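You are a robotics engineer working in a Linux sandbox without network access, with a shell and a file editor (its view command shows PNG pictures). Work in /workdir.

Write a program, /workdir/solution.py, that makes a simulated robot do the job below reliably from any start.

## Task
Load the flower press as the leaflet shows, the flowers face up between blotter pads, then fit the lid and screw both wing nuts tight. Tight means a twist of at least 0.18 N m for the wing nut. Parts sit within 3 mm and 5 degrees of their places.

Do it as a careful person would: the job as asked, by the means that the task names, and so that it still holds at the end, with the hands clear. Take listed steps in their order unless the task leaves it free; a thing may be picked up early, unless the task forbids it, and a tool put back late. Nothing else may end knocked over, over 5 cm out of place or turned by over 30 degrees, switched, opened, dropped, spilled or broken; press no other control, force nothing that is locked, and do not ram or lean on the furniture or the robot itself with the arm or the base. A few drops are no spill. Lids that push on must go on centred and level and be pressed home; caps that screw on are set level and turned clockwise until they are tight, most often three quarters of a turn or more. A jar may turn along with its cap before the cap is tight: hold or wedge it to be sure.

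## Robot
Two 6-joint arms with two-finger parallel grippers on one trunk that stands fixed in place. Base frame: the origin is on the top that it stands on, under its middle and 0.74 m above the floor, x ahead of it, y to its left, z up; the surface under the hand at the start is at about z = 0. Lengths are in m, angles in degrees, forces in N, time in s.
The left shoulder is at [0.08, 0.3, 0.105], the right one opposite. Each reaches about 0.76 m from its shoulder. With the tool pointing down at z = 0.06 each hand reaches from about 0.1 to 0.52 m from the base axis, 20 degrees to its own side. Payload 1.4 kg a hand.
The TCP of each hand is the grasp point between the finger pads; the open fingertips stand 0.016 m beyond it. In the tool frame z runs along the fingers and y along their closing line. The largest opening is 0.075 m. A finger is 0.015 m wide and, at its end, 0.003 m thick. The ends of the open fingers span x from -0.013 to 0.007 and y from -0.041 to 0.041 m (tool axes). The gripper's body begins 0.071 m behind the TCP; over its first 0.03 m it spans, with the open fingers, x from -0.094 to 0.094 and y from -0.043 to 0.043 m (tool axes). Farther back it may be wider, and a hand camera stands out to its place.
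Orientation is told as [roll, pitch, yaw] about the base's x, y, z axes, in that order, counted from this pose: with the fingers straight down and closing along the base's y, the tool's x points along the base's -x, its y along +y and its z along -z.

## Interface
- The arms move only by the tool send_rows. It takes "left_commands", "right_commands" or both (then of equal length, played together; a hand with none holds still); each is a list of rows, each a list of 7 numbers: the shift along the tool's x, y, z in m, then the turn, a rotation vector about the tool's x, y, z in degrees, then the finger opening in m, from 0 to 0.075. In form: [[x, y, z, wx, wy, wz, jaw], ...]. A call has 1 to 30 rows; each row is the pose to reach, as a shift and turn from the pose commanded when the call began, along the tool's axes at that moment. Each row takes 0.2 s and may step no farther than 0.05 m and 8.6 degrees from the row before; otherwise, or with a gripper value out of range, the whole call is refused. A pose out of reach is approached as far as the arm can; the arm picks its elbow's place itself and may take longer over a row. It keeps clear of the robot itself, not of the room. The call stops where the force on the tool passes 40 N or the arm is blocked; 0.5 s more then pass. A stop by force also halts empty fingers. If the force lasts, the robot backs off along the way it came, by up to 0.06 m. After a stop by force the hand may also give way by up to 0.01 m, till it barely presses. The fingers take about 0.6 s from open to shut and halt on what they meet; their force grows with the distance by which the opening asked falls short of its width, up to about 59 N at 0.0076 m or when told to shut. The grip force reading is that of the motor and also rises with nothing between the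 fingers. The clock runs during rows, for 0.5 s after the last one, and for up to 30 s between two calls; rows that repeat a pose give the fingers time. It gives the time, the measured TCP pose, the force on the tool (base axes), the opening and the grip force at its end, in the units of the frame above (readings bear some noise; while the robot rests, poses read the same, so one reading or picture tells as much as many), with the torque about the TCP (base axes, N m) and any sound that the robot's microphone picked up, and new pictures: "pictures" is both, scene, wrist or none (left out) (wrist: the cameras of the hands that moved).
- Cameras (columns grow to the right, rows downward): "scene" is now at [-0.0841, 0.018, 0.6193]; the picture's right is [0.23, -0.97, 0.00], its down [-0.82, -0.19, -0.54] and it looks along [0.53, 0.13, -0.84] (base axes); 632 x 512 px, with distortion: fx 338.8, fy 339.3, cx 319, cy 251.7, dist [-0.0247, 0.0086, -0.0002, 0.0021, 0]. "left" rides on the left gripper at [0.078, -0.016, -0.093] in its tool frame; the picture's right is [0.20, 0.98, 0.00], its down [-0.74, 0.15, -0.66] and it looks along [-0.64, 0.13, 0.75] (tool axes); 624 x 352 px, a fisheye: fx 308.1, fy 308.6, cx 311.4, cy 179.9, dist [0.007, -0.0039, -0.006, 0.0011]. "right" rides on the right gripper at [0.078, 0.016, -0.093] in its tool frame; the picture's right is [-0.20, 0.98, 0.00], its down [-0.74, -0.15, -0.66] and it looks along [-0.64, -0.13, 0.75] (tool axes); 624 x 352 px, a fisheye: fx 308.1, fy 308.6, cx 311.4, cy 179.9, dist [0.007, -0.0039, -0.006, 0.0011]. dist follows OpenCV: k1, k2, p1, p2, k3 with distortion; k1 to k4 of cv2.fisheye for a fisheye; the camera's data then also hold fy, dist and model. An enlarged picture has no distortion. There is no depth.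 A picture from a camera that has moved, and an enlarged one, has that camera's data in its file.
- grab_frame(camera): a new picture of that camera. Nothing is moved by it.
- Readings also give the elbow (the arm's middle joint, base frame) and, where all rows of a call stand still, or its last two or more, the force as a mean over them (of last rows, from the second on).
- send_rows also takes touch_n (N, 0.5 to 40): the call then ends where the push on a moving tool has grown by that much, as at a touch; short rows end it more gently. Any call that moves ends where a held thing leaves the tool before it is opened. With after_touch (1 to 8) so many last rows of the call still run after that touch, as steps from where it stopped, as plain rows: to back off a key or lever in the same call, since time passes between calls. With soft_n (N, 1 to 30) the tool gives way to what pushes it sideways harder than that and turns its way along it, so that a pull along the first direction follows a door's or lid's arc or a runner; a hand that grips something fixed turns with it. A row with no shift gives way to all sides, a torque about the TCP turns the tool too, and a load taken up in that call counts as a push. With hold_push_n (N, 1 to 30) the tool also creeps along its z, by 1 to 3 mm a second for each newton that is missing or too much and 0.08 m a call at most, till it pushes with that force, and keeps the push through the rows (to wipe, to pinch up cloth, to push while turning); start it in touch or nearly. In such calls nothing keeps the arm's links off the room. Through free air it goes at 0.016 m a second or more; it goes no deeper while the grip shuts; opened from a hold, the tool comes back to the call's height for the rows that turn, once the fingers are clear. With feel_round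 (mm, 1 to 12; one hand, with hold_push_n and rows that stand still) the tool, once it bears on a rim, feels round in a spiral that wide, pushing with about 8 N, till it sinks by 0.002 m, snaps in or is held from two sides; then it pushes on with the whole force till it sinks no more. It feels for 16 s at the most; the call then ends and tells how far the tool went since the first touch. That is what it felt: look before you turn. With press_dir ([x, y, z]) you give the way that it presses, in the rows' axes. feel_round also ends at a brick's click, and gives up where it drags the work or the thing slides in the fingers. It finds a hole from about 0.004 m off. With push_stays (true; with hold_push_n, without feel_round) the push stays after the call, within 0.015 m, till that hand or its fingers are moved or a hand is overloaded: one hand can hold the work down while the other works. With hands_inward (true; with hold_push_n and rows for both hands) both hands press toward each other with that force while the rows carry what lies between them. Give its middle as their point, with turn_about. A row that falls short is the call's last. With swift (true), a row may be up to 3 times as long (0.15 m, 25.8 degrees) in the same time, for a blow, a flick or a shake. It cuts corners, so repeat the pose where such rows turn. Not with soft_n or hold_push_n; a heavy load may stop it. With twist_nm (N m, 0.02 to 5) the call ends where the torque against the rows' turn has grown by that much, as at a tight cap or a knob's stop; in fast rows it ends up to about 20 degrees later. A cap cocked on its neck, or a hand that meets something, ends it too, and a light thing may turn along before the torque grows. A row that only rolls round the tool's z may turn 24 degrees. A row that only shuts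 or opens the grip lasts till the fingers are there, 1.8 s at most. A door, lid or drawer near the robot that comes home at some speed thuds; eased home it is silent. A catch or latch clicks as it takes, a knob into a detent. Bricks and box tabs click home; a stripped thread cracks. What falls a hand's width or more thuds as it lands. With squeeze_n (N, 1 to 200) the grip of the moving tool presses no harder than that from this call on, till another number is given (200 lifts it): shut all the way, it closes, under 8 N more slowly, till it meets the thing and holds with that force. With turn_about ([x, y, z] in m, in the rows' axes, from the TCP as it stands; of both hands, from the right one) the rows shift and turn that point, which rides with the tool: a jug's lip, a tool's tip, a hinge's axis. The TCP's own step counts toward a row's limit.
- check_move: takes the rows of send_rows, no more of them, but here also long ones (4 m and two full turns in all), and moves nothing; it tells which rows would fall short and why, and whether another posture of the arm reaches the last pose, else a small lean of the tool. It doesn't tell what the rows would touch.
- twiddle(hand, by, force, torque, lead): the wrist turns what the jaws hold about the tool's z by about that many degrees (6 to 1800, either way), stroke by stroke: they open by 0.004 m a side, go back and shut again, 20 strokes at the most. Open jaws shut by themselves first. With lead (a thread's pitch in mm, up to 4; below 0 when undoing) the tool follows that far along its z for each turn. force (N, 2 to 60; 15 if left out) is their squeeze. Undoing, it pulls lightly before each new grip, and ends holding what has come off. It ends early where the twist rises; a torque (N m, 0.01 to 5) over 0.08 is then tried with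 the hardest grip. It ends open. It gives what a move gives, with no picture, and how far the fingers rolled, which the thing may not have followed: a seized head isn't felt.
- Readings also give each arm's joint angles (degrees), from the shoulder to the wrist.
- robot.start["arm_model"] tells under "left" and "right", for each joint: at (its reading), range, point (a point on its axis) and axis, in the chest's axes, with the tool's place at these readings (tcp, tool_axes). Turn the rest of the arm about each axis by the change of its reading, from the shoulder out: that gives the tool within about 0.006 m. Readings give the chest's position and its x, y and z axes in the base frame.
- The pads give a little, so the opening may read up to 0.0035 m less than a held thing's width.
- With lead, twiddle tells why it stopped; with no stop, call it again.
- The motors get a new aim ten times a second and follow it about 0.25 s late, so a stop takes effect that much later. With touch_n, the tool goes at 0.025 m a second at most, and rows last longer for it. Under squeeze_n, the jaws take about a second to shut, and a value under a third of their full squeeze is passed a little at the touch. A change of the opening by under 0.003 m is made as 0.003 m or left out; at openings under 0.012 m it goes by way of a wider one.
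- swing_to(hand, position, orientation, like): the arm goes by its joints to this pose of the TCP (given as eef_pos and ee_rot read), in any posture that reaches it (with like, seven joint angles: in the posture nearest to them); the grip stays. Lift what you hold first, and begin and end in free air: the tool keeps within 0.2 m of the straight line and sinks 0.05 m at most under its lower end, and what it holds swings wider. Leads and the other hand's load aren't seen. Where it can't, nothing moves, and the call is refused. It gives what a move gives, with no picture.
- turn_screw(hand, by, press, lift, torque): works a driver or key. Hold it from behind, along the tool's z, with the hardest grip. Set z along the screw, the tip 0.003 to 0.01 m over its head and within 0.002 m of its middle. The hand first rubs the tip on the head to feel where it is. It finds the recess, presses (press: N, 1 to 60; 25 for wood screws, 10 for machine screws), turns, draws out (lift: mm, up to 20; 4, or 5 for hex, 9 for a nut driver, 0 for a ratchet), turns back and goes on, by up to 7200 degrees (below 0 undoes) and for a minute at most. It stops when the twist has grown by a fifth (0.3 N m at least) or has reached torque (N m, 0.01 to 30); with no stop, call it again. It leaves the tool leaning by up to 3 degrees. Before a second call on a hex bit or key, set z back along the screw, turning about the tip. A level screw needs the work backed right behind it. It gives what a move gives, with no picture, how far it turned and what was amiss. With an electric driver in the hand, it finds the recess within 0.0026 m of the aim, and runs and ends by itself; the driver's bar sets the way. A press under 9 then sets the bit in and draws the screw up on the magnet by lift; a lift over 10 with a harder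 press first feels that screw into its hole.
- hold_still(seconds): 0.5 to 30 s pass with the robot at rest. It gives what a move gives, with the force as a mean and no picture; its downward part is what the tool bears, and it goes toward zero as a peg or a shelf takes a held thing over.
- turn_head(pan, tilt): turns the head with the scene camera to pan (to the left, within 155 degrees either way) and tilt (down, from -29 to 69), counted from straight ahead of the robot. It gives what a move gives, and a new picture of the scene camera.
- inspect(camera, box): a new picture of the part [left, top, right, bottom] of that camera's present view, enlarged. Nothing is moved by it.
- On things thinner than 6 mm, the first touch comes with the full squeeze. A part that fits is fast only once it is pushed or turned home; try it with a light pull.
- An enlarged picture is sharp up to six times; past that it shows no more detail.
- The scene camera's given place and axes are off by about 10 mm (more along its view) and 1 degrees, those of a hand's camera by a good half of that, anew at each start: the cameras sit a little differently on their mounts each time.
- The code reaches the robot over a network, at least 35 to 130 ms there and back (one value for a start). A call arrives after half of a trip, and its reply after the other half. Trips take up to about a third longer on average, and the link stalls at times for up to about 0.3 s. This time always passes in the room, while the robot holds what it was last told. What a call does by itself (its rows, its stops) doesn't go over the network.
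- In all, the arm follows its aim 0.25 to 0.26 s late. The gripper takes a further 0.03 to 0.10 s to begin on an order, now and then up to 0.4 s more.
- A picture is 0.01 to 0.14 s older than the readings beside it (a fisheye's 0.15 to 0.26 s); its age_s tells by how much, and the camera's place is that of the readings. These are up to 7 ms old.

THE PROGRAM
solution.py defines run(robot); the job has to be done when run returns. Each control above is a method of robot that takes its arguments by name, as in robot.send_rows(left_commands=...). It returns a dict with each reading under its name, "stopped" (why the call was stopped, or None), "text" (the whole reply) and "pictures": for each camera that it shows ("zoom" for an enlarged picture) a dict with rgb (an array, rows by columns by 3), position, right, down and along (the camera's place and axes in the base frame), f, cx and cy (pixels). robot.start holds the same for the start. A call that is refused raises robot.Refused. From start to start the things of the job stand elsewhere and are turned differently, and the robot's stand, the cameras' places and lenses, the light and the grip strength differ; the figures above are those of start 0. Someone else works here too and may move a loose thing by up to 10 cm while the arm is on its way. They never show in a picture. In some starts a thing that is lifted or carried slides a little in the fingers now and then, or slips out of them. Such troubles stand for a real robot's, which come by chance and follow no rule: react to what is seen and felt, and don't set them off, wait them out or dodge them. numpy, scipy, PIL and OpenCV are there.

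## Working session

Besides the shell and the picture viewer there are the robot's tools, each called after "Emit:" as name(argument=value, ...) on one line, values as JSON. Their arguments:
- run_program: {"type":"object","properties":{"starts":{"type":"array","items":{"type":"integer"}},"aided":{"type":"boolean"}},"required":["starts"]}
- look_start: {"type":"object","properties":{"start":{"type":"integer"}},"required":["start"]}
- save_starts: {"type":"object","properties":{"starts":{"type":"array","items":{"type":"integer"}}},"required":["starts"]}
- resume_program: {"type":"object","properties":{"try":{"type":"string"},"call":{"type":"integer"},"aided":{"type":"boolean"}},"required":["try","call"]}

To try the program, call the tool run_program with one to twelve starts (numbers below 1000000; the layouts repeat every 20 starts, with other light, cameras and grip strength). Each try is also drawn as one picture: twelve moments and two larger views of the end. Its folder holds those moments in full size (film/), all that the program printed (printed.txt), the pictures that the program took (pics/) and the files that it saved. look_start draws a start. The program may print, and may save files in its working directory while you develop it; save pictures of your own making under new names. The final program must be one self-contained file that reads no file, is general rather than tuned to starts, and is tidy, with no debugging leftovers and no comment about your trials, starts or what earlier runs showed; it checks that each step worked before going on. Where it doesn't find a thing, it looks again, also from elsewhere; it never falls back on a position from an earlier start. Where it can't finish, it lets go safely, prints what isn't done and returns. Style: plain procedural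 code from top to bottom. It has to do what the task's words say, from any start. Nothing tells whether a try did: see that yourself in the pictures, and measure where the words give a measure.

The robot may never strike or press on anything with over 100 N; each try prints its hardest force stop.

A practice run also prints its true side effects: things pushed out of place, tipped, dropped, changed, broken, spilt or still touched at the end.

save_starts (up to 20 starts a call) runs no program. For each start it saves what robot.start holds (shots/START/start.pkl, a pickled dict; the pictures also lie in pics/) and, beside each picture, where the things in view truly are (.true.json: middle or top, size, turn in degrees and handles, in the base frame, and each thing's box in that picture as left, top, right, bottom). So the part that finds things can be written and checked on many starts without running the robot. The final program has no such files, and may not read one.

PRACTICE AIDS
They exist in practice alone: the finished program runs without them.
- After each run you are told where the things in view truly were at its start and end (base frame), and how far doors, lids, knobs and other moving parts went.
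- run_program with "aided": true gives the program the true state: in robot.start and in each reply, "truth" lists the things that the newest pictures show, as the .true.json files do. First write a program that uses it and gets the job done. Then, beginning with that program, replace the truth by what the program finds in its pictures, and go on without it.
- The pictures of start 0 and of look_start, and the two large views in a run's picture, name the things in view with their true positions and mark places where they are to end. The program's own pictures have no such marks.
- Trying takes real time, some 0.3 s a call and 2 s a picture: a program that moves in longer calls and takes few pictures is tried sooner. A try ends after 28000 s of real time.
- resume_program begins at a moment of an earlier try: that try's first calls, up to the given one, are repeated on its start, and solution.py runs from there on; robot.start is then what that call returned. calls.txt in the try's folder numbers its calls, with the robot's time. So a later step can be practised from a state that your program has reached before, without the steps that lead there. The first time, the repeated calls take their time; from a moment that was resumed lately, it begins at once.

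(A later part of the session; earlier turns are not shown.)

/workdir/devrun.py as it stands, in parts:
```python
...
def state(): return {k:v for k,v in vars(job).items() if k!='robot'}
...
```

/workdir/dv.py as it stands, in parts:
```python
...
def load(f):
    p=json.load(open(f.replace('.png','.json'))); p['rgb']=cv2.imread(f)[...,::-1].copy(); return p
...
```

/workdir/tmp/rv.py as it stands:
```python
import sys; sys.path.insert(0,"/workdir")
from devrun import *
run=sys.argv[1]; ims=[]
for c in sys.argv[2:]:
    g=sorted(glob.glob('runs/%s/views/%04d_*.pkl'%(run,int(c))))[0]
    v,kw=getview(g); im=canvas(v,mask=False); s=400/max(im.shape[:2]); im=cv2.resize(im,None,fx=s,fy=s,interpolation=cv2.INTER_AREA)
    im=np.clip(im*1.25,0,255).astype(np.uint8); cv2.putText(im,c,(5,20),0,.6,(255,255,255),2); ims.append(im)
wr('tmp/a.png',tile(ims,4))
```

```bash
cd /workdir && grep -E "TRUE|ROUND|slope|turned" runs/034_start7/dbg.txt | awk '/TRUE/{f=1} f' | sed -E 's/\[-?[0-9]+,-?[0-9]+ z[0-9]+\] ?//g; s/base \[[^]]*\]//' | cut -c1-150 | head -60; grep -E "laid|CHECKPOINT (y|pu|pi)" runs/034_start7/dbg.txt | cut -c1-100 | head -30
```

```text
[719 2228s] TRUE after -1 z 86.8 False   -91.0 ye-49,-3 ye-1,-2 ye49,-2 pu-48,-3 pu1,-2 pu47,-2 pi-48,-1 pi0,-1 pi48,-1 NUT1 z96 336
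[721 2231s] lid 1.00 [-1.06  1.21  0.64  0.08  0.33  0.09] slope -0.20
[721 2231s] ROUND 1 rise 0.00
[730 2246s] TRUE .grip   -91.0 ye-49,-3 ye-1,-2 ye49,-2 pu-49,-3 pu0,-2 pu47,-2 pi-48,-1 pi0,-2 pi48,-1 NUT1 z96 336
[733 2295s] turned True 178 z 86.7 0.0128 [-3.7, 2.9, 0.7] [-0.11, -0.06, 0.03] [329.27  16.31  90.02]
[735 2299s] TRUE .turn   -91.0 ye-49,-2 ye-1,-2 ye49,-2 pu-48,-2 pu1,-2 pu47,-2 pi-48,-1 pi0,-1 pi48,-1 NUT1 z95 158
[737 2302s] TRUE after 1 z 86.2 False   -91.0 ye-49,-2 ye-1,-2 ye49,-2 pu-48,-2 pu1,-2 pu47,-2 pi-48,-1 pi0,-1 pi48,-1 NUT1 z95 158
[739 2306s] lid 0.99 [-0.98  1.05  0.82  0.08  0.3   0.09] slope -0.20
[739 2306s] ROUND -1 rise 0.01
[748 2322s] TRUE .grip   -91.0 ye-49,-2 ye-1,-2 ye50,-2 pu-48,-2 pu1,-2 pu47,-2 pi-48,-1 pi0,-1 pi48,-1 NUT1 z95 158
[751 2366s] turned True 180 z 86.8 0.0129 [-4.7, 1.4, 0.2] [0.06, 0.02, 0.07] [335.64 183.77  88.88]
[753 2369s] TRUE .turn   -91.0 ye-49,-3 ye-1,-3 ye50,-3 pu-48,-2 pu1,-2 pu47,-2 pi-48,0 pi0,-1 pi48,-2 NUT1 z95 158
[755 2374s] TRUE after -1 z 86.3 False   -91.0 ye-49,-3 ye-1,-3 ye50,-3 pu-48,-2 pu1,-2 pu47,-2 pi-48,0 pi0,-1 pi48,-2 NUT1 z95 158
[757 2378s] lid 1.00 [-0.25  1.15  0.65 -0.03  0.22 -0.66] slope 0.11
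[757 2378s] ROUND 1 rise 0.31
[764 2390s] TRUE .grip   -91.0 ye-49,-3 ye0,-2 ye50,-2 pu-48,-2 pu1,-2 pu48,-2 pi-47,0 pi0,-1 pi48,-2 NUT1 z95 158
[767 2428s] turned True 180 z 86.2 0.0129 [-7.2, 5.7, -0.3] [-0.06, -0.07, 0.04] [329.79  15.81  88.85]
[769 2432s] TRUE .turn   -91.0 ye-49,-3 ye0,-2 ye50,-2 pu-48,-2 pu1,-2 pu48,-2 pi-48,0 pi0,-1 pi48,-1 NUT1 z95 338
[771 2436s] TRUE after 1 z 85.7 False   -91.0 ye-49,-3 ye0,-2 ye50,-2 pu-48,-2 pu1,-2 pu48,-2 pi-48,0 pi0,-1 pi48,-1 NUT1 z95 338
[773 2439s] lid 1.00 [ 0.49  1.22  0.42  0.19  0.23 -0.17] slope -0.53
[773 2439s] ROUND -1 rise -0.33
[780 2451s] TRUE .grip   -91.0 ye-49,-3 ye0,-2 ye50,-2 pu-48,-2 pu1,-2 pu48,-2 pi-48,0 pi0,-1 pi48,-1 NUT1 z95 338
[783 2492s] turned True 180 z 86.3 0.0129 [-4.2, 1.0, -0.4] [0.15, 0.04, 0.02] [335.32 181.8   88.34]
[785 2496s] TRUE .turn   -91.0 ye-49,-3 ye0,-2 ye50,-2 pu-48,-2 pu1,-1 pu48,-2 pi-48,1 pi0,0 pi48,-1 NUT1 z95 338
[787 2500s] TRUE after -1 z 85.8 False   -91.0 ye-49,-3 ye0,-2 ye50,-2 pu-48,-2 pu1,-1 pu48,-2 pi-48,1 pi0,0 pi48,-1 NUT1 z95 338
[789 2504s] lid 1.00 [ 0.6   1.37  0.14  0.07  0.27 -0.34] slope -0.17
[789 2504s] ROUND 1 rise 0.04
[796 2518s] TRUE .grip   -91.0 ye-49,-3 ye-1,-2 ye50,-2 pu-48,-2 pu1,-2 pu48,-2 pi-48,1 pi0,0 pi48,-1 NUT1 z95 337
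[798 2527s] turned False 179 z 85.7 0.0129 [0.2, 1.1, 2.2] [-0.16, -0.27, -0.09] [330.99  17.57  88.68]
[799 2529s] TRUE .stop   -91.0 ye-49,-3 ye-1,-2 ye50,-2 pu-48,-2 pu1,-1 pu48,-2 pi-48,1 pi0,0 pi48,-1 NUT1 z95 319
[816 2584s] TRUE .wound   -91.0 ye-49,-2 ye-1,-2 ye50,-2 pu-48,-1 pu1,-1 pu48,-1 pi-48,1 pi0,0 pi48,0 NUT1 z95 282
[819 2589s] TRUE .turn   -91.0 ye-49,-2 ye-1,-2 ye50,-2 pu-48,-1 pu1,-1 pu48,-1 pi-48,1 pi0,0 pi48,0 NUT1 z95 282
[825 2599s] TRUE .grip   -91.0 ye-49,-2 ye-1,-2 ye50,-1 pu-48,-1 pu1,-1 pu48,-1 pi-48,1 pi0,0 pi48,0 NUT1 z95 282
[828 2646s] turned False 168 z 85.6 0.0129 [0.7, -1.1, 1.9] [0.09, 0.02, -0.03] [330.89  15.74  88.74]
[829 2647s] TRUE .stop   -91.0 ye-49,-3 ye-1,-3 ye50,-2 pu-48,-2 pu1,-2 pu48,-2 pi-48,0 pi0,-1 pi48,-1 NUT1 z94 118
[835 2666s] TRUE .wound   -92.0 ye-49,-4 ye-1,-2 ye50,-1 pu-48,-3 pu1,-2 pu48,-1 pi-48,0 pi0,-1 pi48,0 NUT1 z94 119
[838 2671s] TRUE .turn   -92.0 ye-49,-4 ye-1,-2 ye50,-1 pu-48,-3 pu1,-2 pu48,-1 pi-48,0 pi0,-1 pi48,0 NUT1 z95 119
[840 2674s] TRUE after 1 z 85.1 True   -92.0 ye-49,-4 ye-1,-2 ye50,-1 pu-48,-3 pu1,-2 pu48,-1 pi-48,0 pi0,-1 pi48,0 NUT1 z95 119
[842 2677s] lid 1.00 [ 0.68  1.31 -0.1   0.28  0.4  -0.35] slope -0.78
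[842 2677s] ROUND -1 rise -0.57
[851 2692s] TRUE .grip   -92.0 ye-49,-3 ye-1,-2 ye50,-1 pu-48,-3 pu1,-2 pu48,-1 pi-48,0 pi0,-1 pi48,0 NUT1 z95 119
[854 2733s] turned True 177 z 85.8 0.0129 [-4.4, 0.2, 0.7] [0.19, 0.0, 0.04] [337.4  182.62  87.25]
[856 2738s] TRUE .turn   -92.0 ye-49,-3 ye-1,-2 ye50,-1 pu-48,-2 pu1,-1 pu48,-1 pi-48,0 pi0,0 pi48,0 NUT1 z95 119
[858 2742s] TRUE after -1 z 85.4 False   -92.0 ye-49,-3 ye-1,-2 ye50,-1 pu-48,-2 pu1,-1 pu48,-1 pi-48,0 pi0,0 pi48,0 NUT1 z95 119
[860 2746s] lid 1.00 [ 0.73  1.41 -0.04  0.14  0.31 -0.38] slope -0.37
[860 2746s] ROUND -1 rise -0.17
[867 2758s] TRUE .grip   -92.0 ye-49,-3 ye-1,-2 ye50,-2 pu-48,-2 pu1,-2 pu48,-2 pi-48,0 pi0,0 pi48,-1 NUT1 z95 118
[869 2771s] turned False 180 z 85.4 0.0129 [-0.9, 0.3, 2.0] [-0.02, -0.26, 0.03] [339.15 183.26  86.63]
[870 2772s] TRUE .stop   -92.0 ye-49,-2 ye-1,-2 ye50,-2 pu-48,-2 pu1,-1 pu48,-1 pi-48,1 pi0,0 pi48,-1 NUT1 z94 118
[875 2786s] TRUE .wound   -93.0 ye-49,-3 ye-1,-2 ye50,-1 pu-48,-3 pu1,-1 pu48,-1 pi-48,0 pi0,0 pi48,0 NUT1 z94 119
[878 2794s] TRUE .turn   -93.0 ye-49,-3 ye-1,-2 ye50,-1 pu-48,-3 pu1,-1 pu48,-1 pi-48,0 pi0,0 pi48,0 NUT1 z95 119
[880 2800s] TRUE after -1 z 85.2 True   -93.0 ye-49,-4 ye-1,-2 ye50,-1 pu-48,-3 pu1,-2 pu48,-1 pi-48,0 pi0,0 pi48,0 NUT1 z95 119
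[884 2808s] TRUE end   -93.0 ye-49,-4 ye-1,-2 ye50,-1 pu-48,-3 pu1,-2 pu48,-1 pi-48,0 pi0,0 pi48,0 NUT1 z95 119
[80 235s]   laid 0.95 0.82 False True [-49.04  -0.33] tilt 6
[110 306s]   laid 0.96 0.95 False True [-49.05  -0.17] tilt 6
[110 306s]   laid 0.89 0.54 False True [48.11 -1.2 ] tilt 4
[143 378s]   laid 0.89 0.60 False True [48.38 -0.87] tilt 5
[143 378s]   laid 0.93 0.76 False True [-0.94  0.04] tilt 6
[143 378s]   laid 0.96 0.89 False True [-49.1  -0.3] tilt 6
[143 378s] CHECKPOINT yellow_143
[185 458s]   laid 0.96 0.88 False True [-48.72  -0.82] tilt 3
[213 524s]   laid 0.96 0.93 False True [-48.85  -0.71] tilt 3
[213 524s]   laid 0.90 0.56 False True [49.31 -0.2 ] tilt 6
[239 586s]   laid 0.97 0.93 False True [-48.53  -0.78] tilt 3
[239 586s]   laid 0.96 0.96 False True [ 0.25 -0.03] tilt 4
[239 586s]   laid 0.88 0.61 False True [50.01  0.03] tilt 8
[252 616s]   laid 0.97 0.93 False True [-48.75  -0.62] tilt 3
[252 616s]   laid 0.96 0.98 False True [0.16 0.06] tilt 4
[252 616s]   laid 0.87 0.56 False True [48.34  0.79] tilt 10
[265 641s]   laid 0.96 0.93 False True [-48.75  -0.74] tilt 2
[265 641s]   laid 0.96 0.96 False True [0.15 0.07] tilt 4
[265 642s]   laid 0.85 0.54 False True [50.6  -1.64] tilt 10
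[281 676s]   laid 0.96 0.90 False True [-48.85  -0.73] tilt 3
[281 676s]   laid 0.94 0.92 False True [ 0.03 -0.06] tilt 3
[297 709s]   laid 0.95 0.94 False True [ 0.2  -0.03] tilt 4
[297 709s]   laid 0.96 0.88 False True [-48.83  -0.64] tilt 2
[297 709s]   laid 0.85 0.44 False True [47.12 -0.68] tilt 4
[297 709s] CHECKPOINT purple_297
[341 793s]   laid 0.95 0.82 False True [-49.17   0.14] tilt 4
[356 825s]   laid 0.95 0.86 False True [-49.11  -0.06] tilt 4
[356 825s]   laid 0.94 0.80 False True [47.22 -0.78] tilt 4
[377 872s]   laid 0.95 0.86 False True [-49.26   0.01] tilt 4
[377 872s]   laid 0.94 0.85 False True [47.48 -0.66] tilt 4
```

```bash
cd /workdir && cat > tmp/fo.py <<'E'
import pickle,sys,re,glob,numpy as np
def rel(tr,base):
    c,y=np.array(base['centre']),np.radians(base['yaw'])
    if np.sin(y)>0: y+=np.pi
    R=np.array([[np.cos(y),np.sin(y)],[-np.sin(y),np.cos(y)]]); out={}
    for t in tr:
        p=R@(np.array(t['centre'][:2])-c[:2])*1000; z=t['centre'][2]*1000
        if abs(p[1])<15 and abs(p[0])<70 and z>24:
            if 'head' in t['name']: k=int(round(p[0]/48)); out[(round((z-34)/15)*2+1,k)]=(t['name'][:2],p-(48*k,0))
            elif 'pad' in t['name']: out[(round((z-27)/15)*2,0)]=('P',p)
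    return out
d='runs/'+sys.argv[1]
L=pickle.load(open(d+'/log.pkl','rb')); state={}; last=None
for e in L:
    t=e[3].get('truth') if isinstance(e[3],dict) else None
    if not t: continue
    t=t['things'] if isinstance(t,dict) else t
    b=[x for x in t if x['name']=='press base']
    if not b or e[1]!='inspect': continue
    r=rel(t,b[0]); ch=[k for k in r if k not in state or np.abs(r[k][1]-state[k][1]).max()>0.9]
    if ch:
        for k in r: state[k]=r[k]
        print(e[0],'b',(np.array(b[0]['centre'][:2])*1000).astype(int),b[0]['yaw'],' '.join('%s%.0f,%.0f'%(state[k][0],*state[k][1]) for k in sorted(state)))
E
python3 tmp/fo.py 034_start7 | sed 's/-0,/0,/g; s/,-0/,0/g' | head -45; grep -E "\] pad |on top|in hand|see yellow" runs/034_start7/dbg.txt | cut -c1-110 | head -24
```

```text
53 b [335 102] -91.0 P-1,2
58 b [335 102] -91.0 P0,0 P-1,2
63 b [332 102] -91.0 P-1,-1 P0,0 P-1,2
72 b [332 102] -91.0 P-1,-1 ye-2,-1 P0,0 P-1,2
80 b [332 102] -91.0 P-1,-1 ye-2,-2 ye-2,-1 P0,0 P-1,2
103 b [332 102] -91.0 P-1,-1 ye-2,-2 ye-2,-1 ye-4,1 P0,0 P-1,2
110 b [332 102] -91.0 P-1,-1 ye-2,-2 ye-1,-1 ye-2,-1 ye-4,1 P0,0 P-1,2
133 b [332 102] -91.0 P-1,-1 ye-2,-2 ye-1,-1 ye-2,-1 ye-2,3 ye-4,1 P0,0 P-1,2
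143 b [332 102] -91.0 P-1,-1 ye-2,-2 ye-2,-1 ye-1,-1 ye-2,-1 ye-2,3 ye-4,1 P0,0 P-1,2
150 b [332 102] -91.0 P-1,-1 ye-2,-2 ye-2,-1 ye-1,-1 ye-2,-1 ye-2,3 ye-4,1 P0,0 P1,1
160 b [332 102] -91.0 P-1,-1 ye-2,-2 ye-2,-1 ye-1,-1 ye-2,-1 ye-2,3 ye-4,1 P0,-1 P1,1
165 b [331 102] -91.0 P-1,-1 ye-2,-1 ye-2,0 ye0,0 P0,0 ye-2,-1 ye-2,3 ye-4,1 P0,-1 P1,1
177 b [331 102] -91.0 P-1,-1 ye-2,-1 ye-2,0 ye0,0 P0,0 ye-2,-1 ye-2,3 ye-4,1 pu-2,0 P0,-1 P1,1
185 b [331 102] -91.0 P-1,-1 ye-2,-1 ye-2,0 ye0,0 P0,0 pu-1,-1 ye-2,3 ye-4,1 pu-2,0 P0,-1 P1,1
208 b [331 102] -91.0 P-1,-1 ye-2,-1 ye-2,0 ye0,0 P0,0 pu-1,-1 ye-2,3 ye-4,1 pu-2,0 pu0,3 P0,-1 P1,1
213 b [331 102] -91.0 P-1,-1 ye-2,-1 ye-2,0 ye0,0 P0,0 pu-1,-1 ye-2,3 pu1,1 pu-2,0 pu0,3 P0,-1 P1,1
233 b [331 102] -91.0 P-1,-1 ye-2,-1 ye-2,0 ye0,0 P0,0 pu-1,-1 ye-2,3 pu1,1 pu-2,0 pu1,2 pu0,3 P0,-1 P1,1
239 b [331 102] -91.0 P-1,-1 ye-2,-1 ye-2,0 ye0,0 P0,0 pu-1,-1 pu0,0 pu1,1 pu-2,0 pu1,2 pu0,3 P0,-1 P1,1
245 b [331 102] -91.0 P-1,-1 ye-2,-1 ye-2,0 ye0,0 P0,0 pu-1,-1 pu0,0 pu1,1 pu-2,0 pu1,2 pu-2,3 P0,-1 P1,1
252 b [331 102] -91.0 P-1,-1 ye-2,-1 ye-2,0 ye0,0 P0,0 pu-1,-1 pu0,0 pu-1,2 pu-2,0 pu1,2 pu-2,3 P0,-1 P1,1
259 b [331 102] -91.0 P-1,-1 ye-2,-1 ye-2,0 ye0,0 P0,0 pu-1,-1 pu0,0 pu-1,2 pu-2,0 pu1,2 pu0,2 P0,-1 P1,1
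265 b [331 102] -91.0 P-1,-1 ye-2,-1 ye-2,0 ye0,0 P0,0 pu-1,-1 pu0,0 pu1,-1 pu-2,0 pu1,2 pu0,2 P0,-1 P1,1
288 b [334 101] -89.0 P-1,-1 ye-2,0 ye-2,0 ye0,-1 P0,0 pu-1,0 pu0,0 pu1,-1 pu-2,0 pu1,2 pu-1,3 P0,-1 P1,1
297 b [334 101] -89.0 P-1,-1 ye-2,0 ye-2,0 ye0,-1 P0,0 pu-1,0 pu0,0 pu-2,-1 pu-2,0 pu1,2 pu-1,3 P0,-1 P1,1
303 b [334 101] -89.0 P-1,-1 ye-2,0 ye-2,0 ye0,-1 P0,0 pu-1,0 pu0,0 pu-2,-1 pu-2,0 pu1,2 pu-1,3 P0,-1 P1,2
316 b [334 101] -89.0 P-1,-1 ye-2,0 ye-2,0 ye0,-1 P0,0 pu-1,0 pu0,0 pu-2,-1 pu-2,0 pu1,2 pu-1,3 P0,1 P1,2
321 b [334 101] -89.0 P-1,-1 ye-2,0 ye-2,0 ye0,-1 P0,0 pu-1,0 pu0,0 pu-2,-1 P0,1 pu-2,0 pu1,2 pu-1,3 P0,1 P1,2
333 b [334 101] -89.0 P-1,-1 ye-2,0 ye-2,0 ye0,-1 P0,0 pu-1,0 pu0,0 pu-2,-1 P0,1 pu-2,0 pu1,2 pu-1,3 pi-2,1 P0,1 P1,2
341 b [334 101] -89.0 P-1,-1 ye-2,0 ye-2,0 ye0,-1 P0,0 pu-1,0 pu0,0 pu-2,-1 P0,1 pi-1,1 pu1,2 pu-1,3 pi-2,1 P0,1 P1,2
350 b [334 101] -89.0 P-1,-1 ye-2,0 ye-2,0 ye0,-1 P0,0 pu-1,0 pu0,0 pu-2,-1 P0,1 pi-1,1 pu1,2 pu-1,3 pi-2,1 pi-1,2 P0,1 P1,2
356 b [334 101] -89.0 P-1,-1 ye-2,0 ye-2,0 ye0,-1 P0,0 pu-1,0 pu0,0 pu-2,-1 P0,1 pi-1,1 pu1,2 pi-1,0 pi-2,1 pi-1,2 P0,1 P1,2
385 b [334 101] -89.0 P-1,-1 ye-2,0 ye-2,0 ye0,-1 P0,0 pu-1,0 pu0,0 pu-2,-1 P0,1 pi-1,1 pu1,2 pi-1,0 pi-2,1 pi-2,3 pi-1,2 P0,1 P1,2
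392 b [334 101] -89.0 P-1,-1 ye-2,0 ye-2,0 ye0,-1 P0,0 pu-1,0 pu0,0 pu-2,-1 P0,1 pi-1,1 pi-1,0 pi-1,0 pi-2,1 pi-2,3 pi-1,2 P0,1 P1,2
400 b [334 101] -89.0 P-1,-1 ye-2,0 ye-2,0 ye0,-1 P0,0 pu-1,0 pu0,0 pu-2,-1 P0,1 pi-1,1 pi-1,0 pi-1,0 pi-2,1 pi-2,3 pi-1,2 P0,1 P0,3
404 b [334 101] -89.0 P-1,-1 ye-2,0 ye-2,0 ye0,-1 P0,0 pu-1,0 pu0,0 pu-2,-1 P0,1 pi-1,1 pi-1,0 pi-1,0 pi-2,1 pi-2,3 pi-1,2 P1,1 P0,3
409 b [334 101] -89.0 P-1,-1 ye-2,0 ye-2,0 ye0,-1 P0,0 pu-1,0 pu0,0 pu-2,-1 P0,1 pi-1,1 pi-1,0 pi-1,0 P1,1 pi-2,1 pi-2,3 pi-1,2 P1,1 P0,3
467 b [335 102] -89.0 P0,-2 ye-1,-1 ye-1,-1 ye0,-2 P1,-1 pu0,-1 pu0,-1 pu-1,-2 P1,0 pi0,0 pi0,-1 pi0,-1 P1,0 pi-2,1 pi-2,3 pi-1,2 P1,1 P0,3
472 b [334 102] -89.0 P0,-1 ye-1,0 ye-1,0 ye0,-1 P1,0 pu0,0 pu0,0 pu-1,-1 P1,1 pi0,1 pi0,0 pi-1,-1 P1,1 pi-2,1 pi-2,3 pi-1,2 P1,1 P0,3
480 b [335 101] -90.0 P0,-1 ye-1,-1 ye-1,0 ye0,-1 P1,0 pu0,-1 pu0,0 pu-1,-1 P1,0 pi-1,0 pi0,0 pi-1,0 P1,1 pi-2,1 pi-2,3 pi-1,2 P1,1 P0,3
488 b [335 100] -89.0 P-1,-1 ye-2,0 ye-2,0 ye0,-2 P0,0 pu-1,0 pu0,0 pu-2,-1 P0,1 pi-1,1 pi-1,0 pi-1,-1 P1,1 pi-2,1 pi-2,3 pi-1,2 P1,1 P0,3
496 b [334 101] -90.0 P-1,-1 ye-1,0 ye-1,0 ye0,-1 P0,0 pu-1,0 pu0,0 pu-1,0 P1,1 pi-1,1 pi0,0 pi-1,0 P1,1 pi-2,1 pi-2,3 pi-1,2 P1,1 P0,3
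502 b [334 101] -90.0 P-1,-1 ye-1,0 ye-1,0 ye0,-1 P0,0 pu-1,0 pu0,0 pu-1,-1 P0,1 pi-1,1 pi0,0 pi-1,0 P1,1 pi-2,1 pi-2,3 pi-1,2 P1,1 P0,3
512 b [335 101] -90.0 P0,-1 ye-1,-1 ye-1,-1 ye0,-2 P1,-1 pu0,-1 pu0,-1 pu-1,-1 P1,0 pi0,0 pi0,-1 pi0,-1 P1,0 pi-2,1 pi-2,3 pi-1,2 P1,1 P0,3
522 b [334 101] -90.0 P-1,-1 ye-1,0 ye-1,0 ye0,-1 P0,0 pu-1,0 pu0,0 pu-1,-1 P1,0 pi-1,1 pi0,0 pi-1,0 P1,1 pi-2,1 pi-2,3 pi-1,2 P1,1 P0,3
530 b [334 101] -90.0 P0,-1 ye-1,0 ye-1,0 ye0,-1 P1,0 pu0,0 pu0,0 pu-1,-1 P1,1 pi0,1 pi0,0 pi0,0 P1,1 pi-2,1 pi-2,3 pi-1,2 P1,1 P0,3
[63 205s] on top pad 0.97 173 [-1.31  1.24  1.21 -0.09  0.07 -0.15]
[65 207s] pad 0.97 172 [-1.5   1.42  1.13 -0.08  0.13 -0.15]
[68 212s] see yellow 0.98 0.90 False True [-0.34  0.38  0.97] [159.66   2.38   9.47] tilt 1
[72 222s] in hand 0.98 0.96 False True [ 0.01 -0.12 -0.1   1.09 -0.33 -0.  ]
[80 235s] pad 0.97 146 [-1.43  1.42  1.2   0.    0.07 -0.1 ]
[84 248s] see yellow 0.98 1.00 False True [ 0.67 -2.89  1.96] [ 452.67 -136.89   10.46] tilt 2
[91 265s] in hand 0.98 0.87 False True [0.07 0.22 0.01 3.51 0.27 0.  ]
[99 282s] see yellow 0.98 1.00 False True [-0.93  3.17 -0.04] [191.47  -0.5    7.96] tilt 3
[103 294s] in hand 0.98 1.00 False True [ 0.21 -0.4  -0.03 -0.56 -0.33 -0.  ]
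[110 306s] pad 0.97 118 [-1.47  1.43  1.29 -0.03  0.07 -0.14]
[114 319s] see yellow 0.98 0.94 False True [ 1.33 -1.04 -1.21] [ 285.33 -243.04    7.29] tilt 18
[116 324s] see yellow 0.98 1.00 False True [ 1.49 -2.5  -1.08] [ 286.81 -245.54    6.21] tilt 20
[120 334s] in hand 0.99 0.66 False True [-1.78 -2.39  0.63  4.24 -1.94 -0.  ]
[129 352s] see yellow 0.98 0.88 False True [ 0.99 -0.89 -0.85] [192.99   3.11   7.65] tilt 3
[133 362s] in hand 0.98 0.65 False True [-0.05 -0.76 -0.05 -2.55  1.96  0.  ]
[143 378s] pad 0.96 90 [-1.45  1.41  1.24 -0.09 -0.1  -0.1 ]
[165 419s] on top pad 0.98 174 [-0.77  0.23  1.04 -0.14  0.34 -0.13]
[167 422s] pad 0.98 175 [-0.68  0.05  0.95 -0.07  0.35 -0.12]
[177 444s] in hand 0.99 0.96 False True [-0.01 -0.65  0.16 -0.54  0.46  0.  ]
[185 458s] pad 0.99 148 [-0.67  0.13  0.62 -0.03  0.34 -0.09]
[196 488s] in hand 0.98 0.97 False True [-0.47 -0.51 -0.31 -1.04  0.01 -0.  ]
[208 513s] in hand 0.99 0.97 False True [ 0.03  0.15  0.13  0.49 -0.75 -0.  ]
[213 524s] pad 0.98 120 [-0.7   0.17  0.67 -0.09  0.35 -0.09]
[222 550s] in hand 0.99 0.92 False True [-0.16 -0.45  0.41 -1.65 -0.28  0.  ]
```

```bash
cd /workdir && python3 tmp/fo.py 034_start7 | sed 's/-0,/0,/g; s/,-0/,0/g' | awk '$1>530 && $1<730' | cut -d' ' -f1-18 | head -40; grep -E "MISHAP|!!|SCREW|sunk|turned" runs/034_start7/dbg.txt | awk -F'[[ ]' '$2>430 && $2<720' | cut -c1-130 | head -50
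```

```text
540 b [335 101] -90.0 P0,-1 ye-1,-1 ye-1,-1 ye1,-2 P1,-1 pu0,-1 pu0,-1 pu-1,-2 P1,0 pi0,0 pi0,-1 pi0,-1 P1,0
550 b [335 101] -90.0 P0,-1 ye-1,-1 ye-1,-1 ye1,-2 P1,-1 pu0,-1 pu1,-1 pu-1,-1 P1,0 pi0,0 pi0,-1 pi0,-1 P2,0
634 b [334 101] -90.0 P0,-1 ye-1,-3 ye-1,-2 ye1,-2 P1,-1 pu0,-2 pu1,-2 pu-1,-2 P1,-1 pi0,-1 pi0,-2 pi0,-2 P2,0
639 b [334 101] -90.0 P0,-1 ye-2,-2 ye-1,-2 ye0,-3 P0,-1 pu-1,-2 pu0,-2 pu-1,-2 P1,-1 pi0,0 pi-1,-1 pi-1,-2 P0,0
645 b [334 101] -90.0 P0,-2 ye-2,-3 ye-1,-3 ye1,-3 P0,-2 pu-1,-3 pu0,-2 pu-1,-3 P1,-1 pi0,-1 pi0,-2 pi-1,-2 P0,0
651 b [334 101] -91.0 P0,-1 ye-2,-3 ye-1,-2 ye1,-1 P1,-1 pu-1,-3 pu0,-2 pu-1,-1 P1,0 pi0,-1 pi0,-1 pi0,-1 P0,1
657 b [335 101] -91.0 P0,-2 ye-1,-4 ye-1,-3 ye1,-2 P1,-2 pu0,-4 pu1,-3 pu-1,-2 P1,-1 pi0,-2 pi0,-2 pi0,-2 P1,0
663 b [334 101] -91.0 P0,-1 ye-2,-3 ye-1,-2 ye1,-2 P0,-1 pu-1,-3 pu0,-2 pu-1,-1 P1,-1 pi0,-1 pi-1,-1 pi-1,-1 P0,0
669 b [334 101] -91.0 P0,-1 ye-2,-3 ye-1,-2 ye1,-2 P1,-1 pu-1,-3 pu0,-2 pu-1,-1 P1,-1 pi0,-1 pi0,-1 pi0,-1 P0,0
675 b [335 101] -91.0 P0,-1 ye-2,-3 ye-1,-3 ye1,-3 P0,-2 pu-1,-3 pu0,-2 pu-1,-2 P1,-1 pi0,-1 pi0,-2 pi-1,-2 P0,0
683 b [334 101] -91.0 P0,-1 ye-2,-2 ye-1,-2 ye1,-2 P1,-1 pu-1,-2 pu0,-2 pu-1,-2 P1,-1 pi0,-1 pi0,-1 pi0,-1 P1,0
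689 b [334 101] -91.0 P0,-1 ye-2,-2 ye-1,-2 ye1,-2 P1,-1 pu-1,-2 pu0,-2 pu-1,-2 P1,-1 pi0,-1 pi0,-1 pi0,-1 P0,0
697 b [334 101] -91.0 P0,-1 ye-1,-3 ye-1,-2 ye1,-2 P1,-1 pu-1,-3 pu1,-2 pu-1,-2 P1,-1 pi0,-1 pi0,-2 pi0,-1 P1,0
703 b [334 101] -91.0 P0,-1 ye-1,-3 ye-1,-3 ye1,-2 P1,-1 pu-1,-3 pu0,-2 pu-1,-2 P1,-1 pi0,-1 pi0,-2 pi0,-2 P1,0
711 b [334 102] -91.0 P0,-1 ye-1,-3 ye-1,-3 ye2,-3 P1,-2 pu0,-3 pu1,-3 pu0,-3 P1,-2 pi0,-2 pi0,-2 pi0,-2 P1,-1
719 b [333 102] -91.0 P0,-1 ye-1,-3 ye-1,-2 ye1,-2 P1,-1 pu0,-3 pu1,-2 pu-1,-2 P1,-1 pi0,-1 pi0,-1 pi0,-1 P1,0
[443 1010s] SCREW 1 87.1
[466 1070s] sunk [-0.39  0.45 -4.14] aim [ 0. -0.  0.] [4.9, -4.5, 4.1]
[468 1094s] turned True 160 z 91.6 0.0138 [-1.2, 1.3, -0.8] [-0.06, -0.05, 0.04] [333.72  15.91  93.86]
[476 1128s] turned True 158 z 91.1 0.0129 [-0.1, -0.6, 0.4] [0.09, 0.09, 0.04] [333.39  14.54  93.47]
[484 1167s] turned True 179 z 90.7 0.0128 [1.6, -1.9, 1.3] [0.03, -0.03, 0.05] [335.55  15.15  92.98]
[492 1204s] turned True 180 z 90.2 0.0129 [-0.8, 0.4, -0.9] [0.14, 0.01, 0.07] [332.79  17.52  92.  ]
[498 1241s] turned True 180 z 89.7 0.0129 [-0.6, 1.0, 0.0] [0.08, 0.06, 0.01] [330.3   15.54  92.79]
[508 1280s] turned True 177 z 89.2 0.0129 [-1.3, 0.2, 0.3] [0.01, -0.03, 0.02] [332.19  14.03  92.78]
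[518 1327s] turned True 179 z 88.7 0.0129 [-3.5, 3.7, 0.0] [-0.07, -0.08, 0.05] [333.3   16.67  90.87]
[526 1376s] turned True 179 z 88.2 0.0129 [-2.2, 1.7, -0.1] [0.12, 0.02, 0.07] [332.74  16.91  90.  ]
[536 1428s] turned True 180 z 87.7 0.0128 [-0.6, -0.4, -0.9] [0.09, 0.06, 0.03] [332.67  16.1   91.07]
[546 1489s] turned True 180 z 87.2 0.0129 [-3.1, 4.4, -0.4] [0.08, 0.03, 0.02] [333.69  16.07  88.35]
[550 1498s] SCREW -1 87.1
[563 1525s] sunk [-0.19  0.1  -1.42] aim [0. 0. 0.] [1.0, 0.6, 1.4]
[581 1561s] sunk [-1.16  0.45 -1.33] aim [0. 0. 0.] [2.4, -0.8, 4.0]
[599 1603s] sunk [-2.12  0.55 -1.43] aim [-0.9  0.1  0. ] [2.0, -1.1, 5.2]
[615 1637s] sunk [-1.78  0.73 -1.62] aim [-1.   0.2  0. ] [1.8, -0.3, 3.7]
[633 1679s] sunk [-0.24  0.12 -2.9 ] aim [-1.2  0.4  0. ] [1.1, 1.2, 1.1]
[635 1701s] turned True 180 z 93.2 0.0138 [-0.5, 0.8, -1.2] [0.07, -0.03, 0.07] [334.91 183.24  96.27]
[641 1741s] turned True 160 z 92.7 0.0129 [-0.7, -0.9, 0.1] [0.09, 0.05, 0.09] [333.44 179.67  95.58]
[647 1783s] turned True 174 z 92.3 0.0129 [0.1, -1.1, 0.8] [0.03, 0.07, 0.01] [334.46 181.45  94.56]
[653 1822s] turned True 184 z 91.8 0.0129 [0.5, -0.4, 0.2] [-0.02, 0.09, 0.09] [333.39 180.58  94.59]
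[659 1861s] turned True 174 z 91.3 0.0129 [1.2, -0.7, 0.5] [0.06, 0.09, 0.0] [335.48 181.21  94.98]
[665 1901s] turned True 183 z 90.8 0.0129 [2.5, -0.6, 0.0] [-0.01, 0.07, 0.05] [333.14 180.91  93.89]
[671 1942s] turned True 175 z 90.3 0.0129 [3.1, -0.5, 0.9] [-0.01, 0.1, 0.1] [336.2  180.87  93.19]
[679 1987s] turned True 179 z 89.8 0.0129 [1.4, 0.7, -0.3] [0.04, 0.04, 0.04] [334.39 181.84  92.3 ]
[685 2032s] turned True 180 z 89.3 0.0129 [-0.5, -0.1, 0.3] [0.08, 0.04, 0.05] [334.41 182.11  92.11]
[693 2083s] turned True 177 z 88.8 0.0129 [0.1, -0.4, -0.2] [0.08, -0.01, 0.04] [335.56 183.97  91.71]
[699 2128s] turned True 180 z 88.3 0.0129 [-0.1, 0.8, 0.2] [-0.02, 0.12, 0.05] [334.84 180.76  90.59]
[707 2174s] turned True 178 z 87.8 0.0129 [0.7, -0.2, -0.5] [0.04, 0.07, 0.02] [334.78 183.3   89.81]
[715 2221s] turned True 179 z 87.3 0.0129 [0.3, -0.3, 0.0] [0.09, 0.02, 0.04] [334.83 183.91  90.38]
```

```bash
cd /workdir && for d in runs/034_* runs/029_*; do n=$(grep -c "sunk" $d/dbg.txt); [ $n -gt 0 ] && echo $d $(grep -E "sunk|SCREW" $d/dbg.txt | awk '/SCREW/{printf "|"} /sunk/{printf "p"}' | sed 's/||*$//') mishaps $(grep -c MISHAP $d/dbg.txt) calls $(wc -l < $d/calls.txt); done; awk -F'[[ ]' '$2>555 && $2<635' runs/034_start7/dbg.txt | cut -c1-140 | grep -v "^\[[0-9]* [0-9]*s\] nut" | head -50
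```

```text
runs/034_start10 |p|p mishaps 1 calls 701
runs/034_start11 |p|p mishaps 0 calls 780
runs/034_start13 |p|p mishaps 0 calls 681
runs/034_start15 |p|p mishaps 0 calls 755
runs/034_start16 |ppp|p mishaps 0 calls 789
runs/034_start18 |p|p mishaps 2 calls 871
runs/034_start19 |pp|p mishaps 2 calls 897
runs/034_start3 |p|p mishaps 0 calls 914
runs/034_start6 |p|p mishaps 1 calls 848
runs/034_start7 |p|ppppp mishaps 1 calls 884
runs/029_start0 |p|p mishaps 3 calls 906
runs/029_start1 |p|p mishaps 6 calls 874
runs/029_start12 |p|p mishaps 4 calls 855
runs/029_start17 |p mishaps 10 calls 605
runs/029_start18 |p|p mishaps 30 calls 1203
runs/029_start2 |p|p mishaps 2 calls 826
runs/029_start4 |p|p mishaps 3 calls 938
runs/029_start5 |p|p mishaps 21 calls 957
runs/029_start6 |pp mishaps 4 calls 713
runs/029_start7 |p mishaps 14 calls 742
runs/029_start9 |p|p mishaps 4 calls 893
[556 1508s]    glide [0.48 1.69 4.89 7.09 0.57 0.53] [-0.17  0.07 -1.41  0.42  0.06 -0.17]
[557 1509s]    glide [0.07 0.18 0.11 0.18 0.08 0.  ] [ 0.45 -0.01 -0.38  0.25 -0.05 -0.08]
[558 1510s] width 0.0138
[560 1517s] bolt 0.79 23 [-0.16 -0.66  0.  ]
[561 1520s]    glide [1.25 0.36 3.1  3.11 1.49 1.44] [ 0.76 -0.72 -0.16  0.13  0.16 -0.12]
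[562 1521s]    glide [0.07 0.   0.   0.19 0.   0.14] [-0.   -0.2  -0.18  0.2   0.34 -0.09]
[563 1525s] sunk [-0.19  0.1  -1.42] aim [0. 0. 0.] [1.0, 0.6, 1.4]
[564 1526s]    seen 0.96 [-0.51  0.35 -1.56]
[566 1531s] bolt 0.83 24 [-0.02  0.19  0.  ]
[568 1537s]    glide [0.77 0.47 2.06 2.04 0.9  0.91] [-0.89 -0.34 -0.62  0.12  0.23 -0.05]
[569 1538s]    glide [0.13 0.   0.14 0.   0.   0.  ] [ 0.08  0.48 -0.21  0.08  0.16  0.17]
[570 1540s]    glide [0.   0.   0.   0.   0.14 0.  ] [-0.35 -0.4  -0.04 -0.18  0.28  0.15]
[571 1541s]    glide [0.09 0.   0.   0.   0.   0.  ] [-0.38 -0.38  0.06 -0.17  0.29  0.15]
[572 1543s]    glide [0.09 0.   0.   0.   0.   0.  ] [-0.41 -0.37 -0.04 -0.17  0.31  0.15]
[573 1544s]    glide [0.09 0.   0.   0.   0.   0.  ] [-0.    0.74 -0.15 -0.16  0.34  0.37]
[575 1551s]    glide [0.57 0.4  2.   2.04 0.8  0.79] [-0.66 -0.33 -0.6   0.17  0.1   0.03]
[576 1552s]    glide [0.11 0.   0.1  0.   0.   0.  ] [-0.26  0.18 -0.5   0.17  0.1   0.13]
[577 1554s]    glide [0.   0.   0.06 0.   0.   0.  ] [-0.27  0.18 -0.5   0.17  0.11  0.09]
[578 1555s]    glide [0.   0.   0.07 0.   0.   0.  ] [ 0.46 -0.14  0.42  0.09 -0.06  0.09]
[579 1556s]    glide [0.   0.   0.   0.09 0.   0.12] [ 0.37 -0.11  0.31  0.13  0.03  0.09]
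[580 1558s]    glide [0.   0.   0.   0.07 0.   0.08] [ 0.25 -0.06  0.31  0.14  0.04  0.01]
[581 1561s] sunk [-1.16  0.45 -1.33] aim [0. 0. 0.] [2.4, -0.8, 4.0]
[582 1562s]    seen 0.96 [-1.63  0.68 -1.41]
[584 1568s] bolt 0.79 23 [0.43 0.14 0.  ]
[585 1571s]    glide [0.51 0.33 3.27 3.17 0.28 0.64] [-0.53 -0.71 -0.69 -0.06 -0.13  0.02]
[586 1573s]    glide [0.16 0.07 0.07 0.   0.   0.18] [ 0.21  1.55  0.84 -0.13 -0.31  0.27]
[588 1579s]    glide [0.65 0.43 2.18 2.27 0.58 0.74] [-0.04  0.33 -0.83  0.44  0.28  0.07]
[589 1580s]    glide [0.   0.1  0.07 0.   0.12 0.  ] [ 1.34 -0.65  1.21  0.2  -0.03  0.02]
[591 1587s]    glide [0.63 0.73 1.9  1.93 0.6  1.  ] [ 0.76 -0.37  0.96  0.09 -0.51  0.16]
[593 1592s]    glide [0.74 0.54 1.97 1.85 0.59 0.8 ] [-0.11  0.37 -1.42  0.19  0.18  0.12]
[594 1594s]    glide [0.   0.16 0.13 0.06 0.09 0.12] [-0.63  0.6  -0.63  0.19  0.2   0.12]
[595 1595s]    glide [0.   0.   0.16 0.   0.09 0.  ] [-0.62 -0.11 -0.64  0.01  0.27  0.11]
[596 1596s]    glide [0.07 0.   0.11 0.   0.   0.  ] [-0.38  1.11 -0.75  0.02  0.3   0.34]
[597 1598s]    glide [0.   0.   0.16 0.   0.25 0.  ] [-0.41  0.67 -0.77 -0.15  0.38  0.37]
[598 1599s]    glide [0.   0.   0.13 0.   0.13 0.  ] [ 0.36 -0.05  0.23 -0.51  0.3   0.46]
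[599 1603s] sunk [-2.12  0.55 -1.43] aim [-0.9  0.1  0. ] [2.0, -1.1, 5.2]
[600 1604s]    seen 0.95 [-2.48  0.76 -1.46]
[602 1609s] bolt 0.86 25 [0.05 0.5  0.  ]
[603 1612s]    glide [0.51 0.01 3.25 3.14 0.5  0.66] [-0.35 -0.02 -1.6   0.25  0.04  0.01]
[604 1613s]    glide [0.06 0.17 0.15 0.07 0.   0.1 ] [ 1.11  0.56  0.33  0.14 -0.23  0.13]
[605 1615s]    glide [0.   0.   0.   0.13 0.29 0.24] [ 0.95  0.61  0.29 -0.09 -0.02  0.15]
[606 1616s]    glide [0.   0.   0.   0.09 0.28 0.25] [-0.53  0.8   0.14 -0.15  0.32 -0.08]
[608 1622s]    glide [0.57 0.47 1.91 1.98 0.5  0.59] [ 0.9   0.54  0.67  0.11 -0.53 -0.03]
[609 1623s]    glide [0.   0.   0.   0.1  0.26 0.19] [-0.79  0.31  0.71 -0.03 -0.15 -0.27]
[611 1629s]    glide [0.74 0.39 1.97 2.07 0.92 1.01] [-0.21 -0.14 -1.93  0.11  0.21  0.23]
[612 1630s]    glide [0.   0.21 0.18 0.11 0.   0.27] [-0.45  0.03 -0.41  0.04  0.03 -0.02]
[613 1632s]    glide [0.   0.   0.09 0.   0.   0.  ] [-0.92  0.22 -0.44  0.05  0.05 -0.09]
[614 1633s]    glide [0.   0.   0.16 0.   0.   0.  ] [-0.33 -0.04 -0.12  0.02 -0.01 -0.09]
[615 1637s] sunk [-1.78  0.73 -1.62] aim [-1.   0.2  0. ] [1.8, -0.3, 3.7]
[616 1638s]    seen 0.96 [-1.95  0.85 -1.6 ]
```

```bash
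cd /workdir && grep -E "flower |width|MISHAP|in hand|pass to" runs/034_start7/dbg.txt | awk -F'[[ ]' '$2>165 && $2<300' | cut -c1-120; python3 tmp/rv.py 034_start7 213 239 252 265 242 256 281 297 2>&1 | tail -1;  ls runs/034_start7/views | awk -F_ '$1>=200 && $1<300' | tr '\n' ' '; for d in runs/034_*; do echo $d $(grep -E "\] width 0.0(2|3)" $d/dbg.txt | awk '{printf "%.0f ", $4*1000}'); done
```

```text
[168 423s] flower purple [ 0.314 -0.046  0.013] 1.00 left [0.3, 1.1] 8
[174 435s] width 0.0308 5.0
[177 444s] in hand 0.99 0.96 False True [-0.01 -0.65  0.16 -0.54  0.46  0.  ]
[186 462s] flower purple [ 0.35  -0.24   0.013] 0.97 right [None, 0.8] 7
[193 479s] width 0.0315 3.8
[193 479s] pass to [ 0.1924 -0.0037  0.008 ] lean -0
[196 488s] in hand 0.98 0.97 False True [-0.47 -0.51 -0.31 -1.04  0.01 -0.  ]
[200 495s] flower purple [ 0.1924 -0.0037  0.0125] 1.00 left [0.0, 0.8] 8
[206 507s] width 0.0333 2.2
[208 513s] in hand 0.99 0.97 False True [ 0.03  0.15  0.13  0.49 -0.75 -0.  ]
[214 527s] flower purple [ 0.468 -0.192  0.013] 0.99 right [None, 0.9] 6
[219 542s] width 0.0325 3.3
[219 542s] pass to [ 0.1924 -0.0037  0.008 ] lean 0
[222 550s] in hand 0.99 0.92 False True [-0.16 -0.45  0.41 -1.65 -0.28  0.  ]
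[226 557s] flower purple [ 0.1924 -0.0037  0.0125] 1.00 left [0.0, 0.8] 7
[231 570s] width 0.032 3.7
[233 575s] in hand 0.99 0.63 False True [ 0.23 -3.14  0.25 -0.69 -1.19  0.  ]
[239 586s] flower purple [0.3279 0.0492 0.0491] 1.00 left [0.1] 7
[243 596s] width 0.0279 13.0
[245 601s] in hand 0.99 0.97 False True [ 0.07 -0.57  0.31 -0.37 -0.69  0.  ]
[252 616s] flower purple [0.3285 0.0505 0.0492] 1.00 left [0.1] 7
[257 626s] width 0.0275 18.8
[259 630s] in hand 0.98 0.97 False True [ 0.   -0.02  0.27  0.63 -0.27 -0.  ]
[265 642s] flower purple [0.3267 0.0488 0.0491] 1.00 left [0.1] 7
[273 657s] width 0.0308 3.6
[273 657s] pass to [ 0.1924 -0.0037  0.008 ] lean 0
[276 666s] in hand 0.97 0.81 False True [-0.51  0.42 -0.08  0.25  3.65  0.  ]
[282 677s] flower purple [ 0.192 -0.002  0.013] 1.00 left [0.0, 0.8] 7
[286 687s] width 0.0306 3.2
[288 693s] in hand 0.96 0.81 False True [ 0.59 -0.54 -0.19  2.49 -4.43  0.  ]
IndexError: list index out of range
0200_041_survey.pkl 0204_042_flower.pkl 0208_043_heldflower.pkl 0213_044_press.pkl 0214_045_survey.pkl 0217_046_flower.pkl 0222_047_heldflower.pkl 0226_048_survey.pkl 0229_049_flower.pkl 0233_050_heldflower.pkl 0239_051_press.pkl 0241_052_flower.pkl 0245_053_heldflower.pkl 0252_054_press.pkl 0254_055_flower.pkl 0259_056_heldflower.pkl 0265_057_press.pkl 0267_058_flower.pkl 0269_059_flower.pkl 0276_060_heldflower.pkl 0281_061_press.pkl 0282_062_survey.pkl 0284_063_flower.pkl 0288_064_heldflower.pkl 0297_065_press.pkl 0299_066_take_pad.pkl runs/034_start10 31 33 32 31 32 30 31 32 32 32 32 30 32 32
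runs/034_start11 30 32 32 32 32 31 32 32 32 31 32 31 32 32 34 31
runs/034_start13 31 32 32 33 31 31 32 32 31 31 33 33 33 32 32
runs/034_start14 31 32 32 31 32 32 34 32 30
runs/034_start15 31 31 32 32 32 31 30 32 32 32 34 32 32 30 32 30
runs/034_start16 31 32 30 31 33 32 31 32 32 32 32 32 32
runs/034_start18 32 33 32 31 32 31 32 32 31 32 32 31 32 33 32 32 31 32 30
runs/034_start19 31 31 32 32 30 31 32 32 32 32 32 32 32 32 31 30 32 31
runs/034_start3 30 32 30 32 30 34 31 32 32 34 32 30 32 32 31 31 32 32
runs/034_start6 32 32 32 32 32 32 32 32 30 29 32 31 33 32 32 32 32 32
runs/034_start7 33 31 33 32 32 31 32 33 32 32 28 28 31 31 32 33 32 30
runs/034_start8 31 32 32 30 32 31 30 31 31 31 31 30 32 31 30 32 30 32 31 32 31 30 30
```

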